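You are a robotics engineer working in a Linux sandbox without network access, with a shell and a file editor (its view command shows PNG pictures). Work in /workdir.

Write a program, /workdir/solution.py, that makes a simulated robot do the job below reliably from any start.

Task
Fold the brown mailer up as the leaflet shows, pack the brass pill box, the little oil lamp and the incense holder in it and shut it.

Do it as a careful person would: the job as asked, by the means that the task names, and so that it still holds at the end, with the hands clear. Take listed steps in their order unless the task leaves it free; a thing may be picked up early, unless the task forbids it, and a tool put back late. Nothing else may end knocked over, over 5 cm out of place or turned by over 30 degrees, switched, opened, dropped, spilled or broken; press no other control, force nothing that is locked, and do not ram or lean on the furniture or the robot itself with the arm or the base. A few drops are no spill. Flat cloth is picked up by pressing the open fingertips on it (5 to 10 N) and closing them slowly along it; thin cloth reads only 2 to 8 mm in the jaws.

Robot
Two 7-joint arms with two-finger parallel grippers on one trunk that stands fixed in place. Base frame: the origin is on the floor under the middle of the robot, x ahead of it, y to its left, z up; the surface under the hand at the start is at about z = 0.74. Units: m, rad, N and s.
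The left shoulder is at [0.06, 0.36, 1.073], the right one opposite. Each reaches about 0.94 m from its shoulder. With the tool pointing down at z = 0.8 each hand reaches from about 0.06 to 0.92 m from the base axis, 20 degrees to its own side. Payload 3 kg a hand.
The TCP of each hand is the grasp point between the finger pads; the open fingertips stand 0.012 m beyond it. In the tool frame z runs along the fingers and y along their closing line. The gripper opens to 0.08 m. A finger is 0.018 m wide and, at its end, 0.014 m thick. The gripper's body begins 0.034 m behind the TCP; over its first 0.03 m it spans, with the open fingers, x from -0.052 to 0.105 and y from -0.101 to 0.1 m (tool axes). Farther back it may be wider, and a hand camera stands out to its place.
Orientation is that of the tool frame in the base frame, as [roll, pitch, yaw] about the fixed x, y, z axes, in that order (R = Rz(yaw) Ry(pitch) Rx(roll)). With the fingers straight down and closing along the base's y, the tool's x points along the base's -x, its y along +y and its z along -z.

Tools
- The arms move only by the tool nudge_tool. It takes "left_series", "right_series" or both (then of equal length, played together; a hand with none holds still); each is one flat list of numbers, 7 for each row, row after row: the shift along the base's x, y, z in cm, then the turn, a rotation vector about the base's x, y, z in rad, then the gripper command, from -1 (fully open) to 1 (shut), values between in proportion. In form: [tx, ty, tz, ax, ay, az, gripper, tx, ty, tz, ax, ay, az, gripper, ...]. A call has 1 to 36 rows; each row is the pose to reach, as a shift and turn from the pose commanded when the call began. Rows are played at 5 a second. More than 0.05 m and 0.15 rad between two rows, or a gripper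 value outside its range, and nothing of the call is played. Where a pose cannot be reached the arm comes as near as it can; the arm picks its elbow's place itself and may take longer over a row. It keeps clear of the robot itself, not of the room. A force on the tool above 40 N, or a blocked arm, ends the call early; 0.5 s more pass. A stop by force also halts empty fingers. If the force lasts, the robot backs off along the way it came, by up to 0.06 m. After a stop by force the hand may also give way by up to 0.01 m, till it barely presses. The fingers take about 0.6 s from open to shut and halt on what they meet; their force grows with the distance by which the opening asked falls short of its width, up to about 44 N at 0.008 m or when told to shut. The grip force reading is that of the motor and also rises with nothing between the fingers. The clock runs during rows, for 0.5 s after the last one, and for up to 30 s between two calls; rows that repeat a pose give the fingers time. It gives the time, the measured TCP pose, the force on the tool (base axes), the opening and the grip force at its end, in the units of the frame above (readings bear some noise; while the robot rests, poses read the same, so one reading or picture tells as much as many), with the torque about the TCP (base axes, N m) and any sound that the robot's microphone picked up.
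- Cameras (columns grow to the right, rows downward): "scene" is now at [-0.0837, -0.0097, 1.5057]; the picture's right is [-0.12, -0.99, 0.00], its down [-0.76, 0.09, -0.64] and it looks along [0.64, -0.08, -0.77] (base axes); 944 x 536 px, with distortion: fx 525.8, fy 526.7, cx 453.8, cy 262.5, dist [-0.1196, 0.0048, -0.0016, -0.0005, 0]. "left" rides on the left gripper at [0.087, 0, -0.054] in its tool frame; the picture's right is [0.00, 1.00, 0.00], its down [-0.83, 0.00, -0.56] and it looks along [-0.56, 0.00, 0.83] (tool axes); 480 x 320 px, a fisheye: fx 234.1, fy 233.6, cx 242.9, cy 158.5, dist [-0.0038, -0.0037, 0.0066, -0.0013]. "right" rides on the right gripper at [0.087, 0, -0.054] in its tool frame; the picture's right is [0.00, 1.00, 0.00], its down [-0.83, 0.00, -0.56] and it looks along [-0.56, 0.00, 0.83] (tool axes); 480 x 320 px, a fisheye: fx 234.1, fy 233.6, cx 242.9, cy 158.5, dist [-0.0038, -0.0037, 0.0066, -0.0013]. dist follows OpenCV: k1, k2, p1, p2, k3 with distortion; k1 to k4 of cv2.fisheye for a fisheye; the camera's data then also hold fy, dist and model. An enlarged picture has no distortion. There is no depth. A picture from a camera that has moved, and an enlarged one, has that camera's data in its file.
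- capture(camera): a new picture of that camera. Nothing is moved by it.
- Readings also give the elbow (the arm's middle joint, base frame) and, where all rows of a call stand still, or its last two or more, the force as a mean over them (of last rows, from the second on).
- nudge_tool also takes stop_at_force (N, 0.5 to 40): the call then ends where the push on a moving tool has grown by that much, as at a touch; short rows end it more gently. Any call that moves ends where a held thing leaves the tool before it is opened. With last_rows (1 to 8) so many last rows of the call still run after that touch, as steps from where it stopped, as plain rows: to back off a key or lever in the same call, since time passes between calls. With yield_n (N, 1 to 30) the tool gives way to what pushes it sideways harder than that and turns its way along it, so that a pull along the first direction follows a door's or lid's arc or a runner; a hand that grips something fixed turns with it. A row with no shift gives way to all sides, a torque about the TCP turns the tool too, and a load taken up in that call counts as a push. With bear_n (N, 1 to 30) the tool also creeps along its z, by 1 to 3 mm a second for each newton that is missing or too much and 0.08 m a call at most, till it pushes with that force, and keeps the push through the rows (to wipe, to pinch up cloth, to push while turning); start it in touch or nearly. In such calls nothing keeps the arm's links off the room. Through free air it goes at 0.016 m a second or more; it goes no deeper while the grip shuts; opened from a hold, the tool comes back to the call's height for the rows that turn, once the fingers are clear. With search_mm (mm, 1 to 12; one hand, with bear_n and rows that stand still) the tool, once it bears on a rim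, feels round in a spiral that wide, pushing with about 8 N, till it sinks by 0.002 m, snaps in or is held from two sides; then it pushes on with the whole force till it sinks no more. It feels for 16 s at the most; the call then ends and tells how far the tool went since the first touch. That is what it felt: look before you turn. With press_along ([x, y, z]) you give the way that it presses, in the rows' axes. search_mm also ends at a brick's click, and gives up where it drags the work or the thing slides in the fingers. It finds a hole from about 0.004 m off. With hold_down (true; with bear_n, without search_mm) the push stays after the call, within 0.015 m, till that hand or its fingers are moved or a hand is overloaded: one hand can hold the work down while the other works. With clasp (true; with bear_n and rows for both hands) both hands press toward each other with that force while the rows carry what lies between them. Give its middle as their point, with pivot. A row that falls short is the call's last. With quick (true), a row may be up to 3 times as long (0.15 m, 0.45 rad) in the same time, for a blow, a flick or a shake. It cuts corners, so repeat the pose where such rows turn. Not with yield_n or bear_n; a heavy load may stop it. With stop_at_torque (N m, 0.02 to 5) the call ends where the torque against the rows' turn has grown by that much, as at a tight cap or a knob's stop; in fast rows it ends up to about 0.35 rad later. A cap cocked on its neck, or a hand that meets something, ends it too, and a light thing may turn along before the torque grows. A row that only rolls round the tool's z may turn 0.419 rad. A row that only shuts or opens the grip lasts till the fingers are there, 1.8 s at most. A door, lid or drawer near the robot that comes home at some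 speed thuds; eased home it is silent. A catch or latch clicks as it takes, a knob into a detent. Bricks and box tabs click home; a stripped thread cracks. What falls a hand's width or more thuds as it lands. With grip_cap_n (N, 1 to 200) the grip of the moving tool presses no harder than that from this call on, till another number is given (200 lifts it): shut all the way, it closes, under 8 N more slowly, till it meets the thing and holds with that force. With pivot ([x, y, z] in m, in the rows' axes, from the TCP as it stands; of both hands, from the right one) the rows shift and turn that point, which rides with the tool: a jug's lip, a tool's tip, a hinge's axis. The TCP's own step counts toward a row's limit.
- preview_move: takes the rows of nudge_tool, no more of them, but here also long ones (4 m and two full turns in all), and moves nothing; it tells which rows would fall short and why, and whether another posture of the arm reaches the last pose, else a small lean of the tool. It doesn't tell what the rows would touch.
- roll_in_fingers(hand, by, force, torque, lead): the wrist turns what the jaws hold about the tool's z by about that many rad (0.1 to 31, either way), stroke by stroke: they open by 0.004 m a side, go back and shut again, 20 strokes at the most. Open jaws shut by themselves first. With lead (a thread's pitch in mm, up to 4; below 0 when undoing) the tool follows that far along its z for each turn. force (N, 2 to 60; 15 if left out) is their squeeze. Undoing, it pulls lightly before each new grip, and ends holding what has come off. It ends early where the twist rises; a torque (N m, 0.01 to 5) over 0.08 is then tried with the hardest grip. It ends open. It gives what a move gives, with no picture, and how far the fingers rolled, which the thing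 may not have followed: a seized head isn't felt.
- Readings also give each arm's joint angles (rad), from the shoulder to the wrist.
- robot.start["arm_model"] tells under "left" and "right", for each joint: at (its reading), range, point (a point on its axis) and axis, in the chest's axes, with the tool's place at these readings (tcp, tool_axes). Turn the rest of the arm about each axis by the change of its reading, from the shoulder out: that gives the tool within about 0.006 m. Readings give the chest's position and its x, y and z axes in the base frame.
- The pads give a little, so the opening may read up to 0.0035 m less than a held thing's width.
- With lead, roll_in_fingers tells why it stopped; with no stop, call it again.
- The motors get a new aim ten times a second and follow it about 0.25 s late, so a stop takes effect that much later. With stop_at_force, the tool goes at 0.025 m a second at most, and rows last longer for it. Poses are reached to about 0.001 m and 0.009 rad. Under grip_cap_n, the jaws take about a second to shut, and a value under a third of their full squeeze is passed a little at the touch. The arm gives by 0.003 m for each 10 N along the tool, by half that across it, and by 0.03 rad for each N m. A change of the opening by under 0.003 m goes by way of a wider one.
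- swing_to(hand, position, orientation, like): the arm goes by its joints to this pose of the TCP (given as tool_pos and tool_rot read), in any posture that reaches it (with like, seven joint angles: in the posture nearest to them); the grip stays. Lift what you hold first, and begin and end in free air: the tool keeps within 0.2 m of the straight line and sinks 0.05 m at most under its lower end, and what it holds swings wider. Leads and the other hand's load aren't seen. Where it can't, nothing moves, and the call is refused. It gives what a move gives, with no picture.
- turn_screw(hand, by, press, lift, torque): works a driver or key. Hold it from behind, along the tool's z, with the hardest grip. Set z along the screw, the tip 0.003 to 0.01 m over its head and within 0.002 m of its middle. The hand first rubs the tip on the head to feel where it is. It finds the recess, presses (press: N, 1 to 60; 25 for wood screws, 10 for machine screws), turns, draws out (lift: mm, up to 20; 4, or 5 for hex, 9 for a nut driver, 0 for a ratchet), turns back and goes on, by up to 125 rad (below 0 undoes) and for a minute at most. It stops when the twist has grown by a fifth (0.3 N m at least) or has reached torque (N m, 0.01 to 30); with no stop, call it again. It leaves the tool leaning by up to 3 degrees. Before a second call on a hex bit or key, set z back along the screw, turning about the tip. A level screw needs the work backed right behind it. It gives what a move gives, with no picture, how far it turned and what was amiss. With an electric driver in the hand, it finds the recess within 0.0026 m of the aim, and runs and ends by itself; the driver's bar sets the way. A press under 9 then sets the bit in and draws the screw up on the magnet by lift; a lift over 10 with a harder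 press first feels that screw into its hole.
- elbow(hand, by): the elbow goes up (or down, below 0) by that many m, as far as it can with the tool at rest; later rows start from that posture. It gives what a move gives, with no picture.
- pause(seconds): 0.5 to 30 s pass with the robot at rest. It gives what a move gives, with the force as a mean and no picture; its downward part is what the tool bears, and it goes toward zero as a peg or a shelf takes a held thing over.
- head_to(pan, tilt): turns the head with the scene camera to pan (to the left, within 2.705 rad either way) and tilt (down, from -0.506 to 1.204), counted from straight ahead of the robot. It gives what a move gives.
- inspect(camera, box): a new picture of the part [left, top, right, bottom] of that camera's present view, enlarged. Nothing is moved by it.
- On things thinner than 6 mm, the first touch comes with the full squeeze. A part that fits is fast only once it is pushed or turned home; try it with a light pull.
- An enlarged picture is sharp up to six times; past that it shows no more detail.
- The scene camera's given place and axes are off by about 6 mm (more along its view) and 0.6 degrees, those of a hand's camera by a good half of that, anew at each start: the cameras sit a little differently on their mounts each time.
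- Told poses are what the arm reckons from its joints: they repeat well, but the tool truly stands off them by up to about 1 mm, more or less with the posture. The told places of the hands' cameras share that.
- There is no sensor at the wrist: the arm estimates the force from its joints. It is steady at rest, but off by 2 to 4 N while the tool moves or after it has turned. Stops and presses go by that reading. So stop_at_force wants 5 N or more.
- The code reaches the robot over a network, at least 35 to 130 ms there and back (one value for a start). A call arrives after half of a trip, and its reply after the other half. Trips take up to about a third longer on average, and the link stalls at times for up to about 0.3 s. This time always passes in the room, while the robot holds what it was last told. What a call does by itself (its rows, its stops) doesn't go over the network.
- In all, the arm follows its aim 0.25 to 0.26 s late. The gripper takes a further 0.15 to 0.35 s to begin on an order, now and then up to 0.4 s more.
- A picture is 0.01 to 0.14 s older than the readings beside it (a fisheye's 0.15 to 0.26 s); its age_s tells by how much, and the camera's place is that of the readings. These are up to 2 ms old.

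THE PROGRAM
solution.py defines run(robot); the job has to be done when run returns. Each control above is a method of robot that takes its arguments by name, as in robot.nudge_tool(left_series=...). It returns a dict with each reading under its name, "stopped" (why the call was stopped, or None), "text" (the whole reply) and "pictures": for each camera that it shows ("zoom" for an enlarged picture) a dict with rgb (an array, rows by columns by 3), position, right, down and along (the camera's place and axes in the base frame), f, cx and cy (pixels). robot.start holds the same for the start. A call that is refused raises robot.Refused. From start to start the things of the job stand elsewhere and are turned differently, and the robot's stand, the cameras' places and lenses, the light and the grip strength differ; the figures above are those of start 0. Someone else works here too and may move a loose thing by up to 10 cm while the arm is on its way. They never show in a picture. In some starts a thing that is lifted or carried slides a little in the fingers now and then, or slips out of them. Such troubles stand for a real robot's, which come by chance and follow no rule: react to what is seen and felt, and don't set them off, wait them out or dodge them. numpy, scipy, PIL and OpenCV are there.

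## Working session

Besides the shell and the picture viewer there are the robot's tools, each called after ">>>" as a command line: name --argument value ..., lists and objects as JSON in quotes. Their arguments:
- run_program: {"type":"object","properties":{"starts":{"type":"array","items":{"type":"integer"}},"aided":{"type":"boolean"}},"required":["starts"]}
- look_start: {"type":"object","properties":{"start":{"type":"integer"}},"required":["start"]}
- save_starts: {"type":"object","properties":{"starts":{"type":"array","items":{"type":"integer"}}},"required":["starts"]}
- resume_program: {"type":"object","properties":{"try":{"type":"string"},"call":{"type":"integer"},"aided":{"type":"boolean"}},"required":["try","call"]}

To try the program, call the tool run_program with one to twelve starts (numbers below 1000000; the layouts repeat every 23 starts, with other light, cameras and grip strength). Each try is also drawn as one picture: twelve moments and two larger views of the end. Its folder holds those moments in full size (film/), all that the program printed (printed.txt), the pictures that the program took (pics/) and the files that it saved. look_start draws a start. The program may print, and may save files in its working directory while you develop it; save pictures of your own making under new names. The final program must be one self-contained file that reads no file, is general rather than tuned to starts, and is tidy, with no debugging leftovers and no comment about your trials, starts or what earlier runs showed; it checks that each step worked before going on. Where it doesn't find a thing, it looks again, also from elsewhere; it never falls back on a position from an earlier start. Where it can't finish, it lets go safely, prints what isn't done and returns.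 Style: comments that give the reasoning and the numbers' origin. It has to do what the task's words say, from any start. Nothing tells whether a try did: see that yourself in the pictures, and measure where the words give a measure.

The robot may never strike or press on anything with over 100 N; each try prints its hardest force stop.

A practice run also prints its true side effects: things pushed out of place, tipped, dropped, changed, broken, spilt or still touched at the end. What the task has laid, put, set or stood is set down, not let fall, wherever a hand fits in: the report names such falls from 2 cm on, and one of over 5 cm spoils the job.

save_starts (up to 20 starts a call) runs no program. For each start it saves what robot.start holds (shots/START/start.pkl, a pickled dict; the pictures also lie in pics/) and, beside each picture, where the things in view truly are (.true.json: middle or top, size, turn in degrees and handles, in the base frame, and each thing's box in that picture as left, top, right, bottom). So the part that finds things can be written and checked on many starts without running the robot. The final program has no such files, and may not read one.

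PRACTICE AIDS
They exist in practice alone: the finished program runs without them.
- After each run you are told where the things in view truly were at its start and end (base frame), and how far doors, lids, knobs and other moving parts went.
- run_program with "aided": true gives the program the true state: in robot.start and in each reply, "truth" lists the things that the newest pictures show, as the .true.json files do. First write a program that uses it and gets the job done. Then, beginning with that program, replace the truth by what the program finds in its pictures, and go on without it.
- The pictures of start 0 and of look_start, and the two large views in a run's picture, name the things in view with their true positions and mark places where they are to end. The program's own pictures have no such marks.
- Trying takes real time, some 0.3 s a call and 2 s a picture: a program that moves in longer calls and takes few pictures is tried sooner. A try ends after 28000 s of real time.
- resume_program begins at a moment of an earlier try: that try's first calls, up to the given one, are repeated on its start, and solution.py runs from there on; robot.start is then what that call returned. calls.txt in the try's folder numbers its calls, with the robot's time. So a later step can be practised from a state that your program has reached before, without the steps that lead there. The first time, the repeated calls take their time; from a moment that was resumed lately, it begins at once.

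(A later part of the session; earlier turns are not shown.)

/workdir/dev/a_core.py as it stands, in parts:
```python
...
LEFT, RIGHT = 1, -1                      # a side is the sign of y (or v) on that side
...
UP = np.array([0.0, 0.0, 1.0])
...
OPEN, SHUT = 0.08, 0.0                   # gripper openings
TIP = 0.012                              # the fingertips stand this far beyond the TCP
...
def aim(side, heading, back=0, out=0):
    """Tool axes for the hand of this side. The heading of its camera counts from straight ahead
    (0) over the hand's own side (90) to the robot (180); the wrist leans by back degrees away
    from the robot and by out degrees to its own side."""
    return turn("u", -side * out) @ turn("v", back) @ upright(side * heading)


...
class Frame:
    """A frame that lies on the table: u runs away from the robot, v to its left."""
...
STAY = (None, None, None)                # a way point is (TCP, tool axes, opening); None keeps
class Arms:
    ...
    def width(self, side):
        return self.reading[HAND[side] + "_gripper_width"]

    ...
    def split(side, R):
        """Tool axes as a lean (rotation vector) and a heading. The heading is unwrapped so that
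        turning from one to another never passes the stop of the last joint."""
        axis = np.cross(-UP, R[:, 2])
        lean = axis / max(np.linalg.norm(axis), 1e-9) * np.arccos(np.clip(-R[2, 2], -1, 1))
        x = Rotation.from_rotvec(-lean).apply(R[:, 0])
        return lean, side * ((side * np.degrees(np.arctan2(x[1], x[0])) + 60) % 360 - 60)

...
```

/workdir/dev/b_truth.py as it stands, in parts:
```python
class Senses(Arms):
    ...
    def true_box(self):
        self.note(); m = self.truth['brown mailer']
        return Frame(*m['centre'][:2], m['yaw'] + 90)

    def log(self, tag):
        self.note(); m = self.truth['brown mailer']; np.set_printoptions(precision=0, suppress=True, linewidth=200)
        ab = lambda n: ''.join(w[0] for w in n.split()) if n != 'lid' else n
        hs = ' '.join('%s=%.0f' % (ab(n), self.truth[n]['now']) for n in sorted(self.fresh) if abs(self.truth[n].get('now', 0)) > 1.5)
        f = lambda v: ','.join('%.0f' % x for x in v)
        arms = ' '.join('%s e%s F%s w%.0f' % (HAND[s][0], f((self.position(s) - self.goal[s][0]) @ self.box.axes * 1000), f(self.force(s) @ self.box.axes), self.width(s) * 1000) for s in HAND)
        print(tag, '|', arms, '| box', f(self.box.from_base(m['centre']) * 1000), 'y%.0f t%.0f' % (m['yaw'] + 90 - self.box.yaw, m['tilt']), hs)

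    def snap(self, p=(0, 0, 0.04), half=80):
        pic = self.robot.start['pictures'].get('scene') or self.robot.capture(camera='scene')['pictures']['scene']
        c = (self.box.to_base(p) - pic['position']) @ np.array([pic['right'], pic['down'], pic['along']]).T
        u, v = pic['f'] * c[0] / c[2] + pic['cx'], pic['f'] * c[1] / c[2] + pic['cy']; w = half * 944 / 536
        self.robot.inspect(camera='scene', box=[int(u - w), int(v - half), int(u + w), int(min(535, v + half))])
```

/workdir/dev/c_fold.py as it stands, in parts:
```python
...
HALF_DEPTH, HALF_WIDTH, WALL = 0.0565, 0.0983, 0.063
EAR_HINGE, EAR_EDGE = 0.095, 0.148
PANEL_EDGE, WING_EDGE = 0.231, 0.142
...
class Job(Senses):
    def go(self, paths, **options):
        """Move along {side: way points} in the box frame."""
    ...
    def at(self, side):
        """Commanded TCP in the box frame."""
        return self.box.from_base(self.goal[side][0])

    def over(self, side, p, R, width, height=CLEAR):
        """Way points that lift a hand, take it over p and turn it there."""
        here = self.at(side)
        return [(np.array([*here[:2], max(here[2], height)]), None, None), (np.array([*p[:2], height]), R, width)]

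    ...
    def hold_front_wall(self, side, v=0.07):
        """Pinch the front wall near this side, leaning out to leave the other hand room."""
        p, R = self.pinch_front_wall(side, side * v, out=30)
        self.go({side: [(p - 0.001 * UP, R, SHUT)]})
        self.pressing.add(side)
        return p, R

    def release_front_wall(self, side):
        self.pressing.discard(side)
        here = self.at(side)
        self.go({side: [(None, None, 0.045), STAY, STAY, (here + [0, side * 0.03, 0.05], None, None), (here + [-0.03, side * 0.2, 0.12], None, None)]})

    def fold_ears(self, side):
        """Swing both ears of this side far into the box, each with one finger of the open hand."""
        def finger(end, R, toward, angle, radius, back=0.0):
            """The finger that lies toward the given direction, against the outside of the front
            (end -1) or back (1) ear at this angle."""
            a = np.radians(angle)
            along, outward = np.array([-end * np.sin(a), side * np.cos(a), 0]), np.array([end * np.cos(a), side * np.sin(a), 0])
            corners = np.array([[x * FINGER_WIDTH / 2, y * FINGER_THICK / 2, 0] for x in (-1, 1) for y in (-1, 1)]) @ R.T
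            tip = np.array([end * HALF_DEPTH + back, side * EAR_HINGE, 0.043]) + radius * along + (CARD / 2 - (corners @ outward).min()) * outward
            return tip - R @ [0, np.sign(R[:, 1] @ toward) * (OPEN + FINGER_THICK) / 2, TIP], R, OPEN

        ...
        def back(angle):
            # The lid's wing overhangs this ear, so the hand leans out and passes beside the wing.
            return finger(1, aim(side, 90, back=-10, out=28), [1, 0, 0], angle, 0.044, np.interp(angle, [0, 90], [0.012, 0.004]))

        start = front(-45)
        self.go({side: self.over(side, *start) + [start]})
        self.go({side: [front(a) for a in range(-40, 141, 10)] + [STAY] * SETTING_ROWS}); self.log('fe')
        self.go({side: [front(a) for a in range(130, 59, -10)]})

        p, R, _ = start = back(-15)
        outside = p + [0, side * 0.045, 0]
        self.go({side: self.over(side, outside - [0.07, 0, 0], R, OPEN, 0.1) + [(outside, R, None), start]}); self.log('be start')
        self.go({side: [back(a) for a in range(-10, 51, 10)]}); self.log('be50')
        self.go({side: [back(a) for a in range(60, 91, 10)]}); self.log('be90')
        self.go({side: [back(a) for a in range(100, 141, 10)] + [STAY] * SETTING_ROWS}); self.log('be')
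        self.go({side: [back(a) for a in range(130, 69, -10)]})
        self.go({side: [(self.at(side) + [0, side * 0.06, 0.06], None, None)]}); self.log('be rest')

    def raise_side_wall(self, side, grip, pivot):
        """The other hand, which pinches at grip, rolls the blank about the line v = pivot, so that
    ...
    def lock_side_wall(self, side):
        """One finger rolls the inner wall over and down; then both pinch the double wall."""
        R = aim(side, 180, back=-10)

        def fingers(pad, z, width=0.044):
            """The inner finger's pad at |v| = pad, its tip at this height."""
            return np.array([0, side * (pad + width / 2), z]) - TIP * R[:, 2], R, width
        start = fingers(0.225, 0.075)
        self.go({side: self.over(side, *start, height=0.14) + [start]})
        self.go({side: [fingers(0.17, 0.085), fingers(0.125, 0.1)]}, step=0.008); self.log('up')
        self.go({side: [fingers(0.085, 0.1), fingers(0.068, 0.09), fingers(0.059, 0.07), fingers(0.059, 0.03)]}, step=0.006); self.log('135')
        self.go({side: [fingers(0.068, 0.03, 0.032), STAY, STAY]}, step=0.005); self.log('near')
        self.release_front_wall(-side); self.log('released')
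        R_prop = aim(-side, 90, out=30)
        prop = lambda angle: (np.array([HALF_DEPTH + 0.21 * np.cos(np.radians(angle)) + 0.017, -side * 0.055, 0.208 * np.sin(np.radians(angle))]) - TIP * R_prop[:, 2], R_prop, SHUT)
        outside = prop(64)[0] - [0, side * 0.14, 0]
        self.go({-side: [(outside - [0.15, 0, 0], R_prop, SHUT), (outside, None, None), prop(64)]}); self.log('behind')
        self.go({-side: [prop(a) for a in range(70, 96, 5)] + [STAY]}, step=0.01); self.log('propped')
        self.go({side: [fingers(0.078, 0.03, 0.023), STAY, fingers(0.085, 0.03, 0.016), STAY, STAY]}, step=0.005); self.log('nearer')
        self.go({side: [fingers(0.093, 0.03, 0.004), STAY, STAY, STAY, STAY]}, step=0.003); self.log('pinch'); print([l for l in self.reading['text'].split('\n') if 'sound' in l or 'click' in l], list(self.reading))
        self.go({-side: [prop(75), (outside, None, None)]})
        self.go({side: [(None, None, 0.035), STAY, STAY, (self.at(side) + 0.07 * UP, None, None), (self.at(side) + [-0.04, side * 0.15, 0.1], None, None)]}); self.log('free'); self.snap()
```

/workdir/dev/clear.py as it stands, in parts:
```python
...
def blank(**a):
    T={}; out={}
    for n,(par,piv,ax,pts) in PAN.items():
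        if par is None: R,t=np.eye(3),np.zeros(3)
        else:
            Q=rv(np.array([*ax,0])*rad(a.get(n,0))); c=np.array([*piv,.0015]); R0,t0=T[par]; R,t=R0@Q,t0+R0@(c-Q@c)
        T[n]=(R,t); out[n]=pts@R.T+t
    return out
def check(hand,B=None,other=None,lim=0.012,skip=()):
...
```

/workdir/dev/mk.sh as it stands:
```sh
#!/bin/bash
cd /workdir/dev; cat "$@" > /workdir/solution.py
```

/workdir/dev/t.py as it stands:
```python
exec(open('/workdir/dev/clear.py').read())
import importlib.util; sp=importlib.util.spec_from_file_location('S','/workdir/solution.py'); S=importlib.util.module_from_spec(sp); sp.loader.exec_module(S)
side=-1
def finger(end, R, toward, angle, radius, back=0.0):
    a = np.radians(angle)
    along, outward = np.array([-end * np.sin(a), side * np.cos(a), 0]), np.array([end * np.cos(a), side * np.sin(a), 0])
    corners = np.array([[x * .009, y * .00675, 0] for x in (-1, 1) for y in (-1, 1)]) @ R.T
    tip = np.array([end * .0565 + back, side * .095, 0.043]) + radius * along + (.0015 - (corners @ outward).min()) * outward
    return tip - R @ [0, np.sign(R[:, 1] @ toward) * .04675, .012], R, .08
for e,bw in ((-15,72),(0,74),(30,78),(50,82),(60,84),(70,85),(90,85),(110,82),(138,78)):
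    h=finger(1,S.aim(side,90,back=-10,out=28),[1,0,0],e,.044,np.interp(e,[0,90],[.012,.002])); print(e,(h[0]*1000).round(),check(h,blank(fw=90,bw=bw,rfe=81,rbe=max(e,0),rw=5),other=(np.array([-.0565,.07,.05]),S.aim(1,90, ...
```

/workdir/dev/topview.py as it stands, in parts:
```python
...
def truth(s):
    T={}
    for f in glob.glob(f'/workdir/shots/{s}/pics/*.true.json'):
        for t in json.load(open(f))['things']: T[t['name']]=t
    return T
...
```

View /workdir/runs/030_start9/film.png

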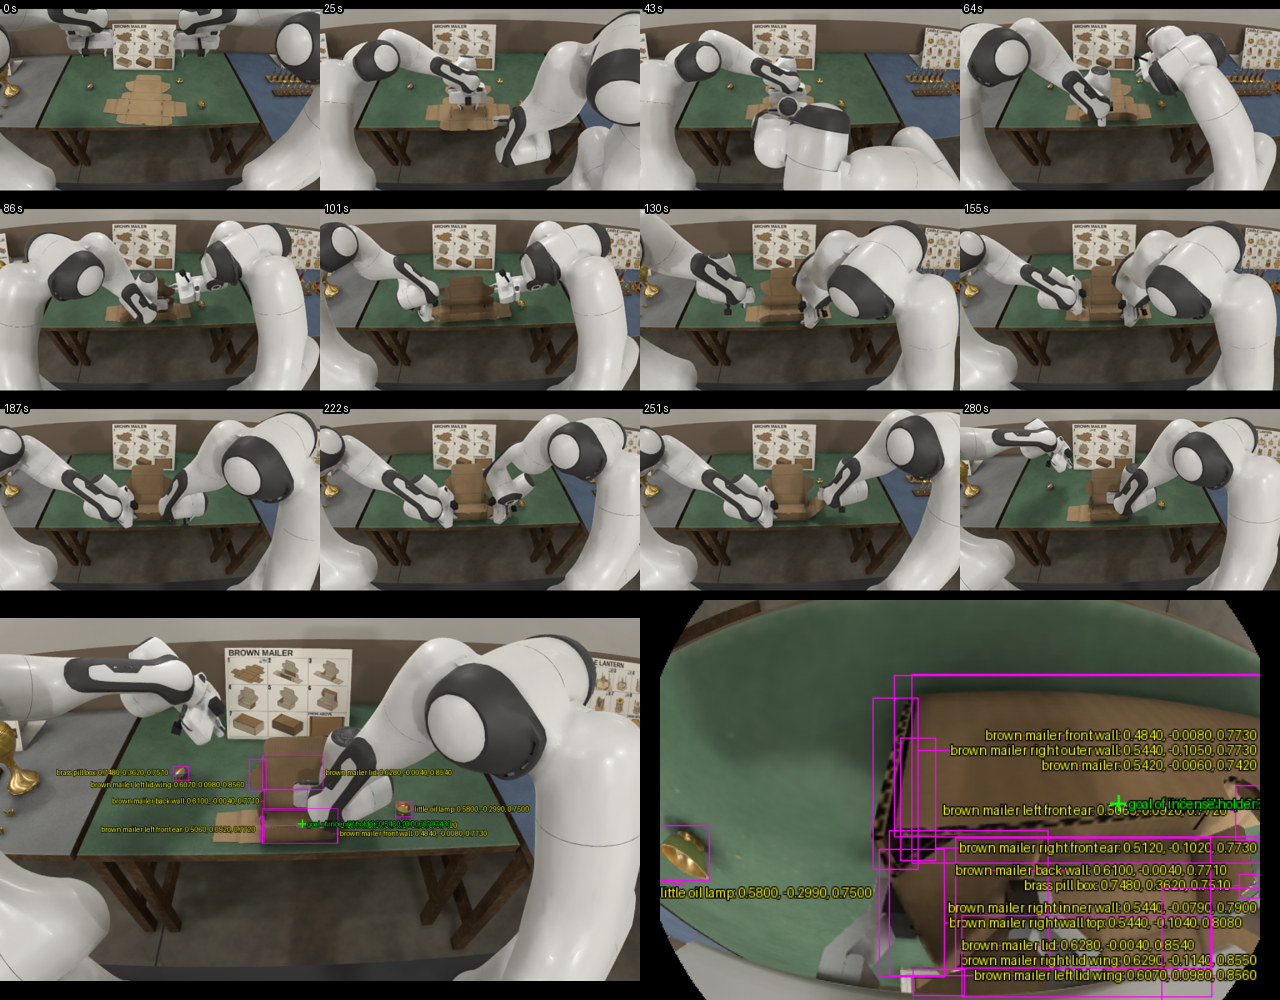

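```bash
cd /workdir/dev
cat > t2.py <<'E'
exec(open('/workdir/dev/t.py').read().split('for e,bw')[0])
for out,back,r in ((55,-10,.046),(60,-8,.046)):
  print(out,back,r)
  for e,bw in ((-15,68),(-15,77),(0,74),(30,82),(60,86),(70,86),(80,85),(90,83),(100,82),(120,78),(142,76)):
    h=finger(1,S.aim(side,270,back=back,out=out),[1,0,0],e,r,np.interp(e,[0,90],[.012,.002])); h=(h[0]-[0,0,.003],)+h[1:]; print(e,(h[0]*1000).round(),check(h,blank(fw=90,bw=bw,rfe=81,rbe=max(e,0),rw=3),other=(np.array([-.0565,.07,.05]),S.aim(1,90,out=30),0.003),lim=.009))
E
python t2.py
```

```text
55 -10 0.046
-15 [  41. -140.   42.] tip+/rbe=4
-15 [  41. -140.   42.] 
0 [  29. -144.   42.] tip+/rbe=-3 shank+/rbe=7
30 [   3. -143.   42.] tip+/rbe=2
60 [ -21. -130.   42.] tip+/rbe=1
70 [ -27. -123.   42.] tip+/rbe=1
80 [ -32. -115.   42.] tip+/rbe=0
90 [ -36. -106.   42.] tip+/rbe=1 tip+/rfe=7
100 [-36. -97.  42.] tip+/rbe=1 tip+/rfe=6 body/rw=8
120 [-34. -82.  42.] tip+/rbe=4 body/fw=6 body/rfe=7 tip+/rfe=9 shank+/rfe=9 shank2+/rfe=9
142 [-25. -68.  42.] body/fw=-8 body/rfe=-6 body/rw=4 tip-/fw=5 tip+/rbe=7
60 -8 0.046
-15 [  41. -142.   43.] tip+/rbe=4
-15 [  41. -142.   43.] 
0 [  29. -146.   43.] tip+/rbe=-2 shank+/rbe=7
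30 [   3. -144.   43.] tip+/rbe=2
60 [ -21. -131.   43.] tip+/rbe=1
70 [ -27. -124.   43.] tip+/rbe=0
80 [ -32. -115.   43.] tip+/rbe=0
90 [ -35. -106.   43.] tip+/rbe=1 tip+/rfe=8
100 [-36. -98.  43.] tip+/rbe=1 tip+/rfe=6 body/rw=8
120 [-33. -84.  43.] tip+/rbe=4 body/rw=8 body/fw=9
142 [-25. -69.  43.] body/fw=-5 body/rfe=-4 body/rw=1 tip-/fw=5 tip+/rbe=7
```

```bash
cd /workdir/dev && python - <<'E'
s=open('c_fold.py').read()
s=s.replace("aim(side, 90, back=-10, out=28), [1, 0, 0], angle, 0.044, np.interp(angle, [0, 90], [0.012, 0.004])","aim(side, 270, back=-8, out=60), [1, 0, 0], angle, 0.045, np.interp(angle, [0, 90], [0.012, 0.004])")
s=s.replace("side * EAR_HINGE, 0.043]","side * EAR_HINGE, 0.041]")
s=s.replace("[back(a) for a in range(100, 141, 10)]","[back(a) for a in range(100, 131, 10)]").replace("[back(a) for a in range(130, 69, -10)]","[back(a) for a in range(120, 59, -10)]")
s=s.replace("self.over(side, outside - [0.07, 0, 0], R, OPEN, 0.1) + [(outside, R, None), start]","self.over(side, outside - [0.06, -side * 0.03, 0], R, OPEN, 0.11) + [(outside, R, None), start]")
i=s.index("        self.go({side: [fingers(0.085, 0.1)")
s=s[:i]+'''        self.go({side: [fingers(0.09, 0.098), fingers(0.078, 0.092), STAY]}, step=0.006); self.log('55')
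        self.pressing.add(side)
        self.release_front_wall(-side); self.log('released')
        R_prop = aim(-side, 90, out=30)
        prop = lambda angle: (np.array([HALF_DEPTH + 0.21 * np.cos(np.radians(angle)) + 0.017, -side * 0.055, 0.208 * np.sin(np.radians(angle))]) - TIP * R_prop[:, 2], R_prop, SHUT)
        outside = prop(58)[0] - [0, side * 0.14, 0]
        self.go({-side: [(outside - [0.2, 0, 0], R_prop, SHUT), (outside, None, None), prop(58)]}); self.log('behind')
        self.go({-side: [prop(a) for a in range(65, 96, 5)] + [STAY]}, step=0.01); self.log('propped')
        self.go({side: [fingers(0.066, 0.087), fingers(0.059, 0.07)]}, step=0.006); self.log('90')
        self.go({side: [fingers(0.059, 0.03)]}, step=0.006); self.log('135')
        self.go({side: [fingers(0.075, 0.03, 0.026), STAY, fingers(0.085, 0.03, 0.016), STAY, STAY]}, step=0.005); self.log('nearer')
        self.go({side: [fingers(0.093, 0.03, 0.004), STAY, STAY, STAY, STAY]}, step=0.003); self.log('pinch'); print([l for l in self.reading['text'].split('\\n') if 'sound' in l or 'click' in l], list(self.reading)[:4])
        self.pressing.clear()
        self.go({-side: [prop(75), (outside, None, None)]})
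        self.go({side: [(None, None, 0.035), STAY, STAY, (self.at(side) + 0.07 * UP, None, None), (self.at(side) + [0, side * 0.15, 0.1], None, None)]}); self.log('free'); self.snap()
'''
open('c_fold.py','w').write(s)
E
cat > z_run.py <<'E'


def run(robot):
    j = Job(robot); j.box = Frame(0.447 + 0.1195 - 0.025, 0, 0)
    j.go({LEFT: j.over(LEFT, [-0.06, 0.25], aim(LEFT, 180), 0.06)})
    j.hold_front_wall(RIGHT)
    j.fold_ears(LEFT)
    j.release_front_wall(RIGHT)
    grip = j.hold_front_wall(LEFT)
    j.fold_ears(RIGHT)
    j.raise_side_wall(RIGHT, grip, PANEL_EDGE)
    j.lock_side_wall(RIGHT)
E
./mk.sh a_core.py b_truth.py c_fold.py z_run.py; grep -n "reach\|short" ../runs/030_start9/calls.txt | head
```

```text
(no output)
```

>>> resume_program --try "030_start9" --call 33 --aided true

```text
start 9: the program ran to its end; ended at 281 s after 50 calls; force stops 0; side effects: none; picture: runs/031_start9/film.png
truly, at the start (base frame, m): brown mailer middle [0.574, 0.016, 0.741], turned -95.0 degrees; brass pill box middle [0.748, 0.362, 0.751], turned 105.0 degrees; brown mailer inside top [0.578, 0.016, 0.743], turned -95.0 degrees; little oil lamp middle [0.58, -0.299, 0.75], turned 128.0 degrees; incense holder middle [0.791, -0.204, 0.751], turned 92.0 degrees; brown mailer right inner wall middle [0.557, -0.182, 0.741], turned to 0.0 degrees (shut 90.0, open 0.0); brown mailer left inner wall middle [0.592, 0.215, 0.741], turned to 0.0 degrees (shut 90.0, open 0.0); brown mailer right wall top middle [0.56, -0.148, 0.741], turned to 0.0 degrees (shut 90.0, open 0.0); brown mailer left wall top middle [0.589, 0.181, 0.741], turned to 0.0 degrees (shut 90.0, open 0.0); brown mailer right back ear middle [0.65, -0.111, 0.741], turned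 to 0.0 degrees (shut 90.0, open 0.0); brown mailer right outer wall middle [0.563, -0.113, 0.741], turned to -0.0 degrees (shut 90.0, open 0.0); brown mailer left outer wall middle [0.586, 0.146, 0.741], turned to -0.0 degrees (shut 90.0, open 0.0); brown mailer left back ear middle [0.671, 0.128, 0.741], turned to 0.0 degrees (shut 90.0, open 0.0); brown mailer right lid wing middle [0.739, -0.109, 0.741], turned to 0.0 degrees (shut 90.0, open 0.0); brown mailer left front ear middle [0.498, 0.143, 0.741], turned to -0.0 degrees (shut 90.0, open 0.0); brown mailer right front ear middle [0.477, -0.096, 0.741], turned to -0.0 degrees (shut 90.0, open 0.0)
truly, at the end (base frame, m): brown mailer middle [0.546, 0.009, 0.741], turned -90.0 degrees; brass pill box middle [0.748, 0.362, 0.751], turned 105.0 degrees; brown mailer inside top [0.55, 0.009, 0.743], turned -90.0 degrees; little oil lamp middle [0.58, -0.299, 0.75], turned 128.0 degrees; incense holder middle [0.791, -0.204, 0.751], turned 92.0 degrees; brown mailer right wall top middle [0.546, -0.128, 0.794], turned to 51.6 degrees (shut 90.0, open 0.0); brown mailer left lid wing middle [0.626, 0.119, 0.857], turned to 1.1 degrees (shut 90.0, open 0.0); brown mailer right inner wall middle [0.546, -0.097, 0.805], turned to 62.0 degrees (shut 90.0, open 0.0); brown mailer right lid wing middle [0.624, -0.101, 0.858], turned to 5.4 degrees (shut 90.0, open 0.0); brown mailer right outer wall middle [0.546, -0.109, 0.766], turned to 51.5 degrees (shut 90.0, open 0.0); brown mailer right back ear middle [0.585, -0.091, 0.776], turned to 77.4 degrees (shut 90.0, open 0.0); brown mailer right front ear middle [0.513, -0.089, 0.773], turned to 83.6 degrees (shut 90.0, open 0.0); brown mailer tuck flap middle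 [0.642, 0.009, 0.938], turned to 1.4 degrees (shut 90.0, open 0.0); brown mailer left back ear middle [0.585, 0.11, 0.776], turned to 74.7 degrees (shut 90.0, open 0.0); brown mailer lid middle [0.626, 0.009, 0.857], turned to 1.0 degrees (shut 90.0, open 0.0); brown mailer left inner wall middle [0.546, 0.208, 0.743], turned to 0.5 degrees (shut 90.0, open 0.0)
truly, parts that move: brown mailer right inner wall turns from 90 (shut) to 0 (open) degrees: 0 at the start, 0 to 111.4 on the way, 62 at the end; brown mailer left inner wall turns from 90 (shut) to 0 (open) degrees: 0 at the start, 0 to 1 on the way, 0.5 at the end; brown mailer right wall top turns from 90 (shut) to 0 (open) degrees: 0 at the start, 0 to 99 on the way, 51.6 at the end; brown mailer left wall top turns from 90 (shut) to 0 (open) degrees: 0 at the start, -0.6 to 1 on the way, 0.2 at the end; brown mailer right back ear turns from 90 (shut) to 0 (open) degrees: 0 at the start, -1.4 to 128.5 on the way, 77.4 at the end; brown mailer right outer wall turns from 90 (shut) to 0 (open) degrees: -0 at the start, -0 to 90.4 on the way, 51.5 at the end; brown mailer left outer wall turns from 90 (shut) to 0 (open) degrees: -0 at the start, -0 to 4.2 on the way, 0.6 at the end; brown mailer left back ear turns from 90 (shut) to 0 (open) degrees: 0 at the start, -1.9 to 128.4 on the way, 74.7 at the end
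rlw=7
be start | l e-0,0,1 F-2,-1,6 w3 r e-0,0,-0 F3,0,-2 w78 | box -0,0,1 y0 t0 fw=90 lbe=75 lfe=82 rfe=82 rlw=7
be50 | l e-1,0,1 F-3,-0,7 w3 r e-0,0,-0 F3,-1,-3 w78 | box -1,0,2 y0 t1 fw=91 lbe=75 lfe=82 rbe=39 rfe=82 rlw=7
be90 | l e-0,0,1 F-2,-0,4 w3 r e-1,-0,-0 F3,-0,-2 w78 | box -0,0,2 y0 t0 fw=90 lbe=75 lfe=82 rbe=90 rfe=82 rlw=7
be | l e0,1,1 F-3,0,6 w3 r e-0,0,-1 F3,-3,-4 w78 | box 2,2,2 y1 t0 bw=89 fw=90 lbe=75 lfe=82 rbe=128 rfe=82 rlw=8
be rest | l e-0,-1,1 F-7,0,14 w3 r e0,-0,-0 F2,2,-4 w78 | box 1,0,2 y0 t0 fw=90 lbe=75 lfe=82 rbe=75 rfe=82 rlw=7
rolled | l e-0,-0,-0 F-4,-2,4 w3 r e0,0,0 F1,0,-3 w0 | box -0,0,16 y0 t7 bw=74 fw=85 lbe=75 lfe=82 low=4
hooked | l e1,0,1 F-2,-1,6 w3 r e-0,0,-1 F2,2,-4 w0 | box 2,1,2 y0 t0 bw=73 fw=90 lbe=75 lfe=82 rbe=75 rfe=82 riw=7 row=13 rwt=8
60 | l e1,0,1 F-1,-4,5 w3 r e0,0,-1 F2,-0,-2 w0 | box 1,0,2 y0 t0 fw=90 lbe=75 lfe=82 rbe=75 rfe=87 riw=7 rlw=7 row=54 rwt=8
95 | l e1,0,1 F-2,-3,7 w3 r e0,0,0 F3,0,-2 w0 | box 2,1,2 y0 t0 fw=90 lbe=75 lfe=82 rbe=90 rfe=90 riw=6 rlw=7 row=90 rwt=7
rest | l e1,-0,1 F-4,-1,13 w3 r e-0,0,-0 F2,1,-3 w0 | box 1,0,2 y0 t0 bw=71 fw=90 lbe=75 lfe=82 rfe=86 row=48
up | l e0,0,1 F-3,-1,4 w3 r e-1,0,-0 F-1,-2,0 w44 | box 1,0,2 y0 t0 fw=90 lbe=75 lfe=82 rbe=85 rfe=89 riw=10 rlw=7 row=79 rwt=10
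55 | l e1,1,1 F-4,2,4 w3 r e0,0,-0 F-0,-3,0 w43 | box 2,1,2 y0 t0 fw=90 lbe=75 lfe=82 rbe=94 rfe=90 riw=20 rlw=7 row=90 rwt=37
released | l e0,0,-1 F-2,-3,2 w45 r e-0,0,0 F-1,-1,2 w44 | box 2,2,1 y0 t0 bw=69 fw=89 rbe=93 rfe=90 riw=18 rlw=7 row=90 rwt=37
behind | l e0,0,-1 F-2,0,3 w0 r e-0,0,0 F-1,0,3 w44 | box 2,2,1 y0 t0 bw=69 fw=88 rbe=94 rfe=90 riw=18 rlw=7 row=90 rwt=37
propped | l e1,1,-0 F-1,0,4 w0 r e-0,0,0 F-1,-0,3 w44 | box 1,3,1 y1 t0 bw=90 fw=88 lid=6 rbe=90 rfe=90 riw=17 rlw=5 row=90 rwt=38 tf=3
90 | l e1,0,-0 F-2,-1,2 w0 r e0,0,-0 F1,-0,3 w44 | box -2,12,1 y4 t0 bw=90 fw=88 lid=4 rbe=90 rfe=90 riw=19 rlw=5 row=90 rwt=71 tf=2
135 | l e1,0,-1 F-3,-0,1 w0 r e1,-0,-0 F-2,-2,2 w44 | box -4,-2,1 y6 t0 bw=91 fw=88 lid=2 rbe=90 rfe=90 riw=37 rlw=5 row=90 rwt=99
nearer | l e1,0,-0 F-3,-1,2 w0 r e-0,0,1 F-3,1,2 w18 | box -0,-1,1 y3 t0 bw=91 fw=88 lid=4 rbe=90 rfe=89 riw=80 rlw=5 row=89 rwt=86
pinch | l e1,0,-0 F-2,-0,2 w0 r e-0,0,1 F-3,0,4 w9 | box 5,1,2 y0 t0 bw=91 fw=86 lid=6 rbe=90 rfe=90 riw=111 rlw=5 row=90 rwt=69 tf=2
[] ['stopped', 'text', 'time', 'left_tool_pos']
free | l e0,-0,-0 F-3,-1,2 w0 r e-1,0,-0 F-1,1,-1 w35 | box 5,9,1 y0 t0 lbe=75 rbe=77 rfe=84 riw=62 rlw=5 row=52 rwt=52
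```

```bash
cd /workdir/dev
python - <<'E'
s=open('c_fold.py').read()
s=s.replace("def fingers(pad, z, width=0.044):","def fingers(pad, z, width=0.036):")
i=s.index("        self.go({side: [fingers(0.066, 0.087)"); k=s.index("        self.pressing.clear()\n        self.go({-side: [prop(75)")
s=s[:i]+'''        self.go({side: [fingers(0.071, 0.081), fingers(0.068, 0.067)]}, step=0.005); self.log('90')
        self.go({side: [fingers(0.068, 0.03)]}, step=0.006); self.log('135')
        self.go({side: [fingers(0.078, 0.03, 0.024), STAY, fingers(0.085, 0.03, 0.016), STAY, STAY]}, step=0.005); self.log('nearer')
        said = lambda: print([l for l in self.reading['text'].split('\\n') if 'sound' in l or 'click' in l], [k for k in self.reading if 'left' not in k and 'right' not in k])
        self.go({side: [fingers(0.091, 0.03, 0.008), STAY, STAY, STAY]}, step=0.003); self.log('light'); said()
        self.go({side: [fingers(0.091, 0.025, 0.008), STAY]}, step=0.002); self.log('25'); said()
        self.go({side: [fingers(0.091, 0.021, 0.008), STAY]}, step=0.002); self.log('21'); said()
        self.go({side: [fingers(0.093, 0.021, 0.004), STAY, STAY, STAY, STAY]}, step=0.003); self.log('pinch'); said()
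'''+s[k:]
open('c_fold.py','w').write(s)
E
cat > z_run.py <<'E'


def run(robot):
    j = Job(robot); j.box = Frame(0.447 + 0.1195 - 0.025, 0, 0)
    j.goal[LEFT] = (*j.goal[LEFT][:2], SHUT); j.pressing.add(LEFT)
    j.lock_side_wall(RIGHT)
E
./mk.sh a_core.py b_truth.py c_fold.py z_run.py;  awk '{printf "%s:%s ",$1,$2}' ../runs/031_start9/calls.txt | cut -d' ' -f60-
```

```text
60:222.2 61:223.6 62:225.8 63:227.2 64:229.4 65:231.1 66:232.8 67:235.0 68:242.1 69:244.3 70:249.4 71:252.7 72:255.4 73:258.9 74:262.1 75:266.0 76:268.1 77:270.1 78:272.2 79:274.7 80:276.9 81:280.6 82:280.8 83:281.0 
```

>>> resume_program --try "031_start9" --call 69 --aided true

```text
start 9: the program ran to its end; ended at 288 s after 17 calls; force stops 0; side effects: none; picture: runs/032_start9/film.png
truly, at the start (base frame, m): brown mailer middle [0.574, 0.016, 0.741], turned -95.0 degrees; brass pill box middle [0.748, 0.362, 0.751], turned 105.0 degrees; brown mailer inside top [0.578, 0.016, 0.743], turned -95.0 degrees; little oil lamp middle [0.58, -0.299, 0.75], turned 128.0 degrees; incense holder middle [0.791, -0.204, 0.751], turned 92.0 degrees; brown mailer right inner wall middle [0.557, -0.182, 0.741], turned to 0.0 degrees (shut 90.0, open 0.0); brown mailer left inner wall middle [0.592, 0.215, 0.741], turned to 0.0 degrees (shut 90.0, open 0.0); brown mailer right wall top middle [0.56, -0.148, 0.741], turned to 0.0 degrees (shut 90.0, open 0.0); brown mailer left wall top middle [0.589, 0.181, 0.741], turned to 0.0 degrees (shut 90.0, open 0.0); brown mailer right back ear middle [0.65, -0.111, 0.741], turned to 0.0 degrees (shut 90.0, open 0.0); brown mailer right outer wall middle [0.563, -0.113, 0.741], turned to -0.0 degrees (shut 90.0, open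 0.0); brown mailer left outer wall middle [0.586, 0.146, 0.741], turned to -0.0 degrees (shut 90.0, open 0.0); brown mailer left back ear middle [0.671, 0.128, 0.741], turned to 0.0 degrees (shut 90.0, open 0.0); brown mailer right lid wing middle [0.739, -0.109, 0.741], turned to 0.0 degrees (shut 90.0, open 0.0); brown mailer left front ear middle [0.498, 0.143, 0.741], turned to -0.0 degrees (shut 90.0, open 0.0); brown mailer right front ear middle [0.477, -0.096, 0.741], turned to -0.0 degrees (shut 90.0, open 0.0)
truly, at the end (base frame, m): brown mailer middle [0.543, 0.006, 0.741], turned -89.0 degrees; brass pill box middle [0.748, 0.362, 0.751], turned 105.0 degrees; brown mailer inside top [0.547, 0.006, 0.743], turned -89.0 degrees; little oil lamp middle [0.58, -0.299, 0.75], turned 128.0 degrees; incense holder middle [0.791, -0.204, 0.751], turned 92.0 degrees; brown mailer right wall top middle [0.546, -0.131, 0.794], turned to 51.5 degrees (shut 90.0, open 0.0); brown mailer left lid wing middle [0.618, 0.118, 0.858], turned to 1.1 degrees (shut 90.0, open 0.0); brown mailer right inner wall middle [0.545, -0.1, 0.805], turned to 62.6 degrees (shut 90.0, open 0.0); brown mailer right lid wing middle [0.622, -0.102, 0.858], turned to 4.6 degrees (shut 90.0, open 0.0); brown mailer right outer wall middle [0.545, -0.112, 0.766], turned to 51.3 degrees (shut 90.0, open 0.0); brown mailer right front ear middle [0.512, -0.092, 0.773], turned to 84.2 degrees (shut 90.0, open 0.0); brown mailer right back ear middle [0.583, -0.093, 0.776], turned to 77.9 degrees (shut 90.0, open 0.0); brown mailer tuck flap middle [0.635, 0.008, 0.939], turned to 1.4 degrees (shut 90.0, open 0.0); brown mailer lid middle [0.621, 0.008, 0.857], turned to 1.0 degrees (shut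 90.0, open 0.0); brown mailer left back ear middle [0.579, 0.108, 0.776], turned to 74.8 degrees (shut 90.0, open 0.0); brown mailer left inner wall middle [0.538, 0.205, 0.743], turned to 0.7 degrees (shut 90.0, open 0.0)
truly, parts that move: brown mailer right inner wall turns from 90 (shut) to 0 (open) degrees: 0 at the start, 0 to 110.4 on the way, 62.6 at the end; brown mailer left inner wall turns from 90 (shut) to 0 (open) degrees: 0 at the start, 0 to 0.7 on the way, 0.7 at the end; brown mailer right wall top turns from 90 (shut) to 0 (open) degrees: 0 at the start, 0 to 98.9 on the way, 51.5 at the end; brown mailer left wall top turns from 90 (shut) to 0 (open) degrees: 0 at the start, -0.4 to 0.2 on the way, 0.2 at the end; brown mailer right back ear turns from 90 (shut) to 0 (open) degrees: 0 at the start, -1.4 to 128.5 on the way, 77.9 at the end; brown mailer right outer wall turns from 90 (shut) to 0 (open) degrees: -0 at the start, -0 to 90.4 on the way, 51.3 at the end; brown mailer left outer wall turns from 90 (shut) to 0 (open) degrees: -0 at the start, -0 to 4.2 on the way, 0.6 at the end; brown mailer left back ear turns from 90 (shut) to 0 (open) degrees: 0 at the start, -1.4 to 128.4 on the way, 74.8 at the end
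up | l e-0,-0,-0 F-5,-1,8 w3 r e0,0,-0 F-1,-1,-0 w36 | box 1,0,2 y0 t0 fw=90 lbe=75 lfe=82 rbe=85 rfe=89 riw=10 rlw=7 row=79 rwt=11
55 | l e-0,0,-0 F-5,3,10 w3 r e0,-0,-0 F-1,-2,1 w36 | box 2,1,1 y0 t0 fw=90 lbe=75 lfe=82 rbe=94 rfe=90 riw=20 rlw=7 row=90 rwt=36
released | l e-1,-1,-1 F-2,-0,2 w46 r e0,-0,0 F0,-0,2 w36 | box 2,2,1 y0 t0 bw=69 fw=89 rbe=93 rfe=90 riw=19 rlw=7 row=90 rwt=37
behind | l e1,1,-0 F-3,0,3 w0 r e0,0,-0 F-2,-0,2 w36 | box 2,3,1 y0 t0 bw=69 fw=88 rbe=93 rfe=90 riw=18 rlw=7 row=90 rwt=37
propped | l e0,-0,-1 F-0,-0,2 w0 r e0,0,-0 F-2,-1,2 w36 | box -1,3,1 y2 t0 bw=90 fw=88 lid=6 rbe=90 rfe=90 riw=18 rlw=4 row=90 rwt=38 tf=3
90 | l e-1,-1,-1 F-2,-1,2 w0 r e-0,-0,0 F-2,-2,2 w36 | box -1,3,1 y2 t0 bw=90 fw=88 lid=5 rbe=90 rfe=90 riw=18 rlw=4 row=90 rwt=76 tf=3
135 | l e-1,-1,-1 F-2,-1,2 w0 r e0,-0,-0 F0,-1,-0 w34 | box -4,-3,1 y4 t0 bw=91 fw=88 lid=2 rbe=90 rfe=90 riw=47 rlw=4 row=90 rwt=99 tf=2
nearer | l e-1,-1,-1 F-1,-1,2 w0 r e0,1,0 F-0,2,1 w19 | box -2,-1,1 y3 t0 bw=91 fw=88 lid=4 rbe=90 rfe=89 riw=78 rlw=4 row=89 rwt=87 tf=2
light | l e-1,-1,-1 F-1,-1,2 w0 r e0,-0,1 F-2,-0,3 w10 | box 1,0,1 y1 t0 bw=91 fw=88 lid=5 rbe=90 rfe=90 riw=109 rlw=4 row=90 rwt=69 tf=2
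[] ['stopped', 'text', 'time', 'chest position', 'chest axes', 'head pan, tilt', 'truth', 'pictures']
25 | l e-1,-1,-1 F-1,-1,1 w0 r e0,-0,6 F-5,-2,15 w9 | box 1,0,1 y1 t0 bw=91 fw=88 lid=5 rbe=90 rfe=90 riw=110 rlw=4 row=90 rwt=70 tf=2
[] ['stopped', 'text', 'time', 'chest position', 'chest axes', 'head pan, tilt', 'truth', 'pictures']
21 | l e-1,-1,-1 F-1,-1,1 w0 r e1,-0,8 F-5,-2,18 w9 | box 1,0,1 y1 t0 bw=91 fw=88 lid=5 rbe=90 rfe=90 riw=110 rlw=5 row=90 rwt=70 tf=2
[] ['stopped', 'text', 'time', 'chest position', 'chest axes', 'head pan, tilt', 'truth', 'pictures']
pinch | l e-1,-1,-1 F-1,-1,2 w0 r e1,-0,7 F-3,-1,18 w9 | box 1,0,1 y1 t0 bw=91 fw=88 lid=6 rbe=90 rfe=90 riw=110 rlw=5 row=90 rwt=70 tf=2
[] ['stopped', 'text', 'time', 'chest position', 'chest axes', 'head pan, tilt', 'truth', 'pictures']
free | l e-0,-1,-1 F-3,0,2 w0 r e-0,-0,-0 F-2,0,-1 w35 | box 2,6,1 y1 t0 lbe=75 rbe=78 rfe=84 riw=63 rlw=5 row=51 rwt=52
```

```bash
cd /workdir/dev && cat > z_t.py <<'E'


def run(robot):
    j = Job(robot); j.box = Frame(0.447 + 0.1195 - 0.025, 0, 0); side = RIGHT
    j.goal[LEFT] = (*j.goal[LEFT][:2], SHUT); j.pressing.add(LEFT)
    R = aim(side, 180, back=-10)
    def fingers(pad, z, width=0.036):
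        return np.array([0, side * (pad + width / 2), z]) - TIP * R[:, 2], R, width
    def step(tag, *a):
        j.go({side: [fingers(*a), STAY, STAY, STAY]}, step=0.002); j.log(tag); print([l for l in j.reading['text'].split('\n') if 'sound' in l or 'click' in l or 'heard' in l], j.width(side), j.reading['right_gripper_force'])
    step('z26', 0.076, 0.026, 0.025)
    step('z23', 0.076, 0.023, 0.025)
    step('z20', 0.076, 0.020, 0.025)
    step('w16', 0.084, 0.020, 0.016)
    step('w12', 0.088, 0.020, 0.012)
    robot.capture(camera='right')
    step('w9', 0.091, 0.020, 0.009)
    step('w4', 0.093, 0.020, 0.004)
    step('w12', 0.088, 0.018, 0.012)
    step('w30', 0.08, 0.03, 0.03)
E
./mk.sh a_core.py b_truth.py c_fold.py z_t.py
```

```text
(no output)
```

>>> resume_program --try "032_start9" --call 77 --aided true

```text
start 9: the program ran to its end; ended at 291 s after 10 calls; force stops 0; side effects: mailer right side is still touched; mailer right inner is still touched; mailer flap is still touched; picture: runs/033_start9/film.png
truly, at the start (base frame, m): brown mailer middle [0.574, 0.016, 0.741], turned -95.0 degrees; brass pill box middle [0.748, 0.362, 0.751], turned 105.0 degrees; brown mailer inside top [0.578, 0.016, 0.743], turned -95.0 degrees; little oil lamp middle [0.58, -0.299, 0.75], turned 128.0 degrees; incense holder middle [0.791, -0.204, 0.751], turned 92.0 degrees; brown mailer right inner wall middle [0.557, -0.182, 0.741], turned to 0.0 degrees (shut 90.0, open 0.0); brown mailer left inner wall middle [0.592, 0.215, 0.741], turned to 0.0 degrees (shut 90.0, open 0.0); brown mailer right wall top middle [0.56, -0.148, 0.741], turned to 0.0 degrees (shut 90.0, open 0.0); brown mailer left wall top middle [0.589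, 0.181, 0.741], turned to 0.0 degrees (shut 90.0, open 0.0); brown mailer right back ear middle [0.65, -0.111, 0.741], turned to 0.0 degrees (shut 90.0, open 0.0); brown mailer right outer wall middle [0.563, -0.113, 0.741], turned to -0.0 degrees (shut 90.0, open 0.0); brown mailer left outer wall middle [0.586, 0.146, 0.741], turned to -0.0 degrees (shut 90.0, open 0.0); brown mailer left back ear middle [0.671, 0.128, 0.741], turned to 0.0 degrees (shut 90.0, open 0.0); brown mailer right lid wing middle [0.739, -0.109, 0.741], turned to 0.0 degrees (shut 90.0, open 0.0); brown mailer left front ear middle [0.498, 0.143, 0.741], turned to -0.0 degrees (shut 90.0, open 0.0); brown mailer right front ear middle [0.477, -0.096, 0.741], turned to -0.0 degrees (shut 90.0, open 0.0)
truly, at the end (base frame, m): brown mailer middle [0.537, -0.007, 0.741], turned -85.0 degrees; brass pill box middle [0.748, 0.362, 0.751], turned 105.0 degrees; little oil lamp middle [0.58, -0.299, 0.75], turned 128.0 degrees; incense holder middle [0.791, -0.204, 0.751], turned 92.0 degrees; brown mailer right inner wall middle [0.543, -0.086, 0.778], turned to 72.5 degrees (shut 90.0, open 0.0); brown mailer right outer wall middle [0.545, -0.106, 0.773], turned to 88.3 degrees (shut 90.0, open 0.0); brown mailer right wall top middle [0.545, -0.104, 0.805], turned to 81.5 degrees (shut 90.0, open 0.0); brown mailer right front ear middle [0.512, -0.105, 0.773], turned to 89.3 degrees (shut 90.0, open 0.0); brown mailer tuck flap middle [0.584, -0.003, 0.942], turned to 1.5 degrees (shut 90.0, open 0.0); brown mailer right lid wing middle [0.596, -0.113, 0.86], turned to 4.5 degrees (shut 90.0, open 0.0); brown mailer front wall middle [0.48, -0.012, 0.773], turned to 87.8 degrees (shut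 90.0, open 0.0); brown mailer back wall middle [0.593, -0.003, 0.773], turned to 91.2 degrees (shut 90.0, open 0.0); brown mailer left lid wing middle [0.58, 0.107, 0.86], turned to 1.1 degrees (shut 90.0, open 0.0); brown mailer lid middle [0.589, -0.003, 0.859], turned to 1.9 degrees (shut 90.0, open 0.0); brown mailer left front ear middle [0.496, 0.088, 0.773], turned to 81.7 degrees (shut 90.0, open 0.0); brown mailer left back ear middle [0.561, 0.096, 0.771], turned to 74.9 degrees (shut 90.0, open 0.0)
truly, parts that move: brown mailer right inner wall turns from 90 (shut) to 0 (open) degrees: 0 at the start, 0 to 84.8 on the way, 72.5 at the end; brown mailer left inner wall turns from 90 (shut) to 0 (open) degrees: 0 at the start, 0 to 0.4 on the way, 0.4 at the end; brown mailer right wall top turns from 90 (shut) to 0 (open) degrees: 0 at the start, 0 to 98.9 on the way, 81.5 at the end; brown mailer left wall top turns from 90 (shut) to 0 (open) degrees: 0 at the start, 0 to 0.2 on the way, 0.2 at the end; brown mailer right back ear turns from 90 (shut) to 0 (open) degrees: 0 at the start, 0 to 93.9 on the way, 89.4 at the end; brown mailer right outer wall turns from 90 (shut) to 0 (open) degrees: -0 at the start, -0 to 90.4 on the way, 88.3 at the end; brown mailer left outer wall turns from 90 (shut) to 0 (open) degrees: -0 at the start, -0 to 0.7 on the way, 0.6 at the end; brown mailer left back ear turns from 90 (shut) to 0 (open) degrees: 0 at the start, 0 to 75.3 on the way, 74.9 at the end
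z26 | l e0,0,0 F-2,-1,2 w0 r e-0,0,-0 F1,-0,2 w24 | box -3,0,2 y5 t0 bw=91 fw=88 lfe=82 lid=3 rbe=90 rfe=90 riw=63 rlw=4 row=90 rwt=98 tf=2
[] 0.0239 5.8
z23 | l e0,0,0 F-1,-1,2 w0 r e0,0,-0 F0,-0,2 w25 | box -4,0,1 y4 t0 bw=91 fw=88 lfe=82 lid=3 rbe=90 rfe=89 riw=64 rlw=4 row=89 rwt=97 tf=2
[] 0.0247 5.4
z20 | l e-0,0,0 F-1,-1,1 w0 r e-0,1,2 F-1,-2,7 w26 | box -4,0,1 y4 t0 bw=91 fw=88 lfe=82 lid=3 rbe=90 rfe=89 riw=63 rlw=4 row=89 rwt=98 tf=2
[] 0.0255 2.6
w16 | l e0,-0,0 F-2,-1,2 w0 r e0,2,3 F-0,2,6 w21 | box -3,0,1 y4 t0 bw=91 fw=88 lfe=82 lid=3 rbe=90 rfe=89 riw=78 rlw=4 row=89 rwt=88 tf=2
[] 0.0208 31.9
w12 | l e-0,0,0 F-2,-1,2 w0 r e-0,1,3 F1,2,6 w20 | box -2,-2,1 y3 t0 bw=91 fw=88 lfe=82 lid=3 rbe=90 rfe=89 riw=81 rlw=4 row=89 rwt=85 tf=2
[] 0.0198 39.3
w9 | l e-0,0,0 F-2,-1,2 w0 r e-0,2,3 F-0,3,5 w20 | box -2,-3,1 y3 t0 bw=91 fw=88 lfe=82 lid=4 rbe=90 rfe=89 riw=83 rlw=4 row=89 rwt=84 tf=2
[] 0.0195 37.1
w4 | l e-0,0,0 F-2,-1,2 w0 r e-0,1,3 F-2,-0,9 w19 | box -2,-3,1 y3 t0 bw=91 fw=88 lfe=82 lid=4 rbe=90 rfe=89 riw=84 rlw=4 row=89 rwt=83 tf=2
[] 0.0192 35.9
w12 | l e-0,0,0 F-2,-0,2 w0 r e-0,-0,5 F-3,-2,12 w19 | box -2,-3,1 y3 t0 bw=91 fw=88 lfe=82 lid=4 rbe=90 rfe=89 riw=85 rlw=4 row=89 rwt=82 tf=2
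[] 0.019 35.7
w30 | l e0,0,0 F-2,-0,2 w0 r e-1,0,-0 F-1,1,-1 w29 | box -4,-7,2 y5 t0 bw=91 fw=88 lfe=82 lid=2 rbe=89 rfe=89 riw=72 rlw=4 row=88 rwt=82
[] 0.0291 0.5
```

```bash
cd /workdir/dev
cat > z_t.py <<'E'


def run(robot):
    j = Job(robot); j.box = j.true_box(); side = RIGHT
    print(j.truth['brown mailer'])
    R = aim(side, 180, back=34)
    for v in (-0.092, -0.2):
        cam = np.array([0.0, v, 0.16])
        j.go({side: [(cam - R @ [0.087, 0, -0.054], R, OPEN), STAY, STAY]})
        robot.inspect(camera='right', box=[180, 90, 306, 230])
    print(j.box.x, j.box.y, j.box.yaw)
E
./mk.sh a_core.py b_truth.py c_fold.py z_t.py; cat outl.py | head -20; grep -n "def project" -A14 lib0.py
```

```text
import sys; sys.path.insert(0,'/workdir/dev')
from lib0 import *
def load(f):
    d=json.load(open(f[:-4]+'.json')); d['rgb']=cv2.imread(f)[...,::-1].copy(); return d
if __name__=='__main__':
    ims=[]
    for f in sys.argv[1:]:
        pic=load(f); O=np.array([0.574,0.016,0.743]); B=Rz(np.radians(-5.1))
        U,V=np.meshgrid(np.arange(0.31,-0.14,-0.0007),np.arange(0.26,-0.26,-0.0007),indexing='ij')
        P=O+np.c_[U.ravel(),V.ravel(),0*U.ravel()]@B.T
        uv=project(pic,P).astype(np.float32).reshape(*U.shape,2)
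        im=cv2.remap(pic['rgb'],uv[...,0],uv[...,1],cv2.INTER_CUBIC)[...,::-1].copy()
        for k in range(-5,7):
            r=int((0.31-k*0.05)/0.0007); c=int((0.26-k*0.05)/0.0007)
            cv2.line(im,(0,r),(12,r),(0,255,255),1); cv2.line(im,(c,0),(c,12),(0,255,255),1)
            cv2.putText(im,str(k*50),(14,r+4),0,0.4,(0,255,255),1); cv2.putText(im,str(k*50),(c-10,24),0,0.4,(0,255,255),1)
        ims.append(im)
    cv2.imwrite('/workdir/pics/m.png',np.hstack(ims))
76:def project(pic,P):
77-    P=np.atleast_2d(P)-np.array(pic['position'])
78-    c=P@np.array([pic['right'],pic['down'],pic['along']]).T
79-    x,y=c[:,0]/c[:,2],c[:,1]/c[:,2]
80-    m=pic.get('model')
81-    if m=='fisheye':
82-        r=np.hypot(c[:,0],c[:,1])+1e-12; th=np.arctan2(r,c[:,2]); k=pic['dist']
83-        td=th*(1+k[0]*th**2+k[1]*th**4+k[2]*th**6+k[3]*th**8); x,y=c[:,0]/r*td,c[:,1]/r*td
84-    elif m:
85-        k1,k2,p1,p2,k3=pic['dist']; r2=x*x+y*y; f=1+k1*r2+k2*r2**2+k3*r2**3
86-        x,y=x*f+2*p1*x*y+p2*(r2+2*x*x),y*f+p1*(r2+2*y*y)+2*p2*x*y
87-    return np.c_[pic['f']*x+pic['cx'],pic.get('fy',pic['f'])*y+pic['cy']]
88-def box_pose(b):
89-    m=b.truth['brown mailer']; a=np.radians(m['yaw']+90)
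90-    if 'left wall top' in b.truth and 'right wall top' in b.truth and abs(b.truth['left outer wall']['now'] if 'left outer wall' in b.truth else 0)<1:
```

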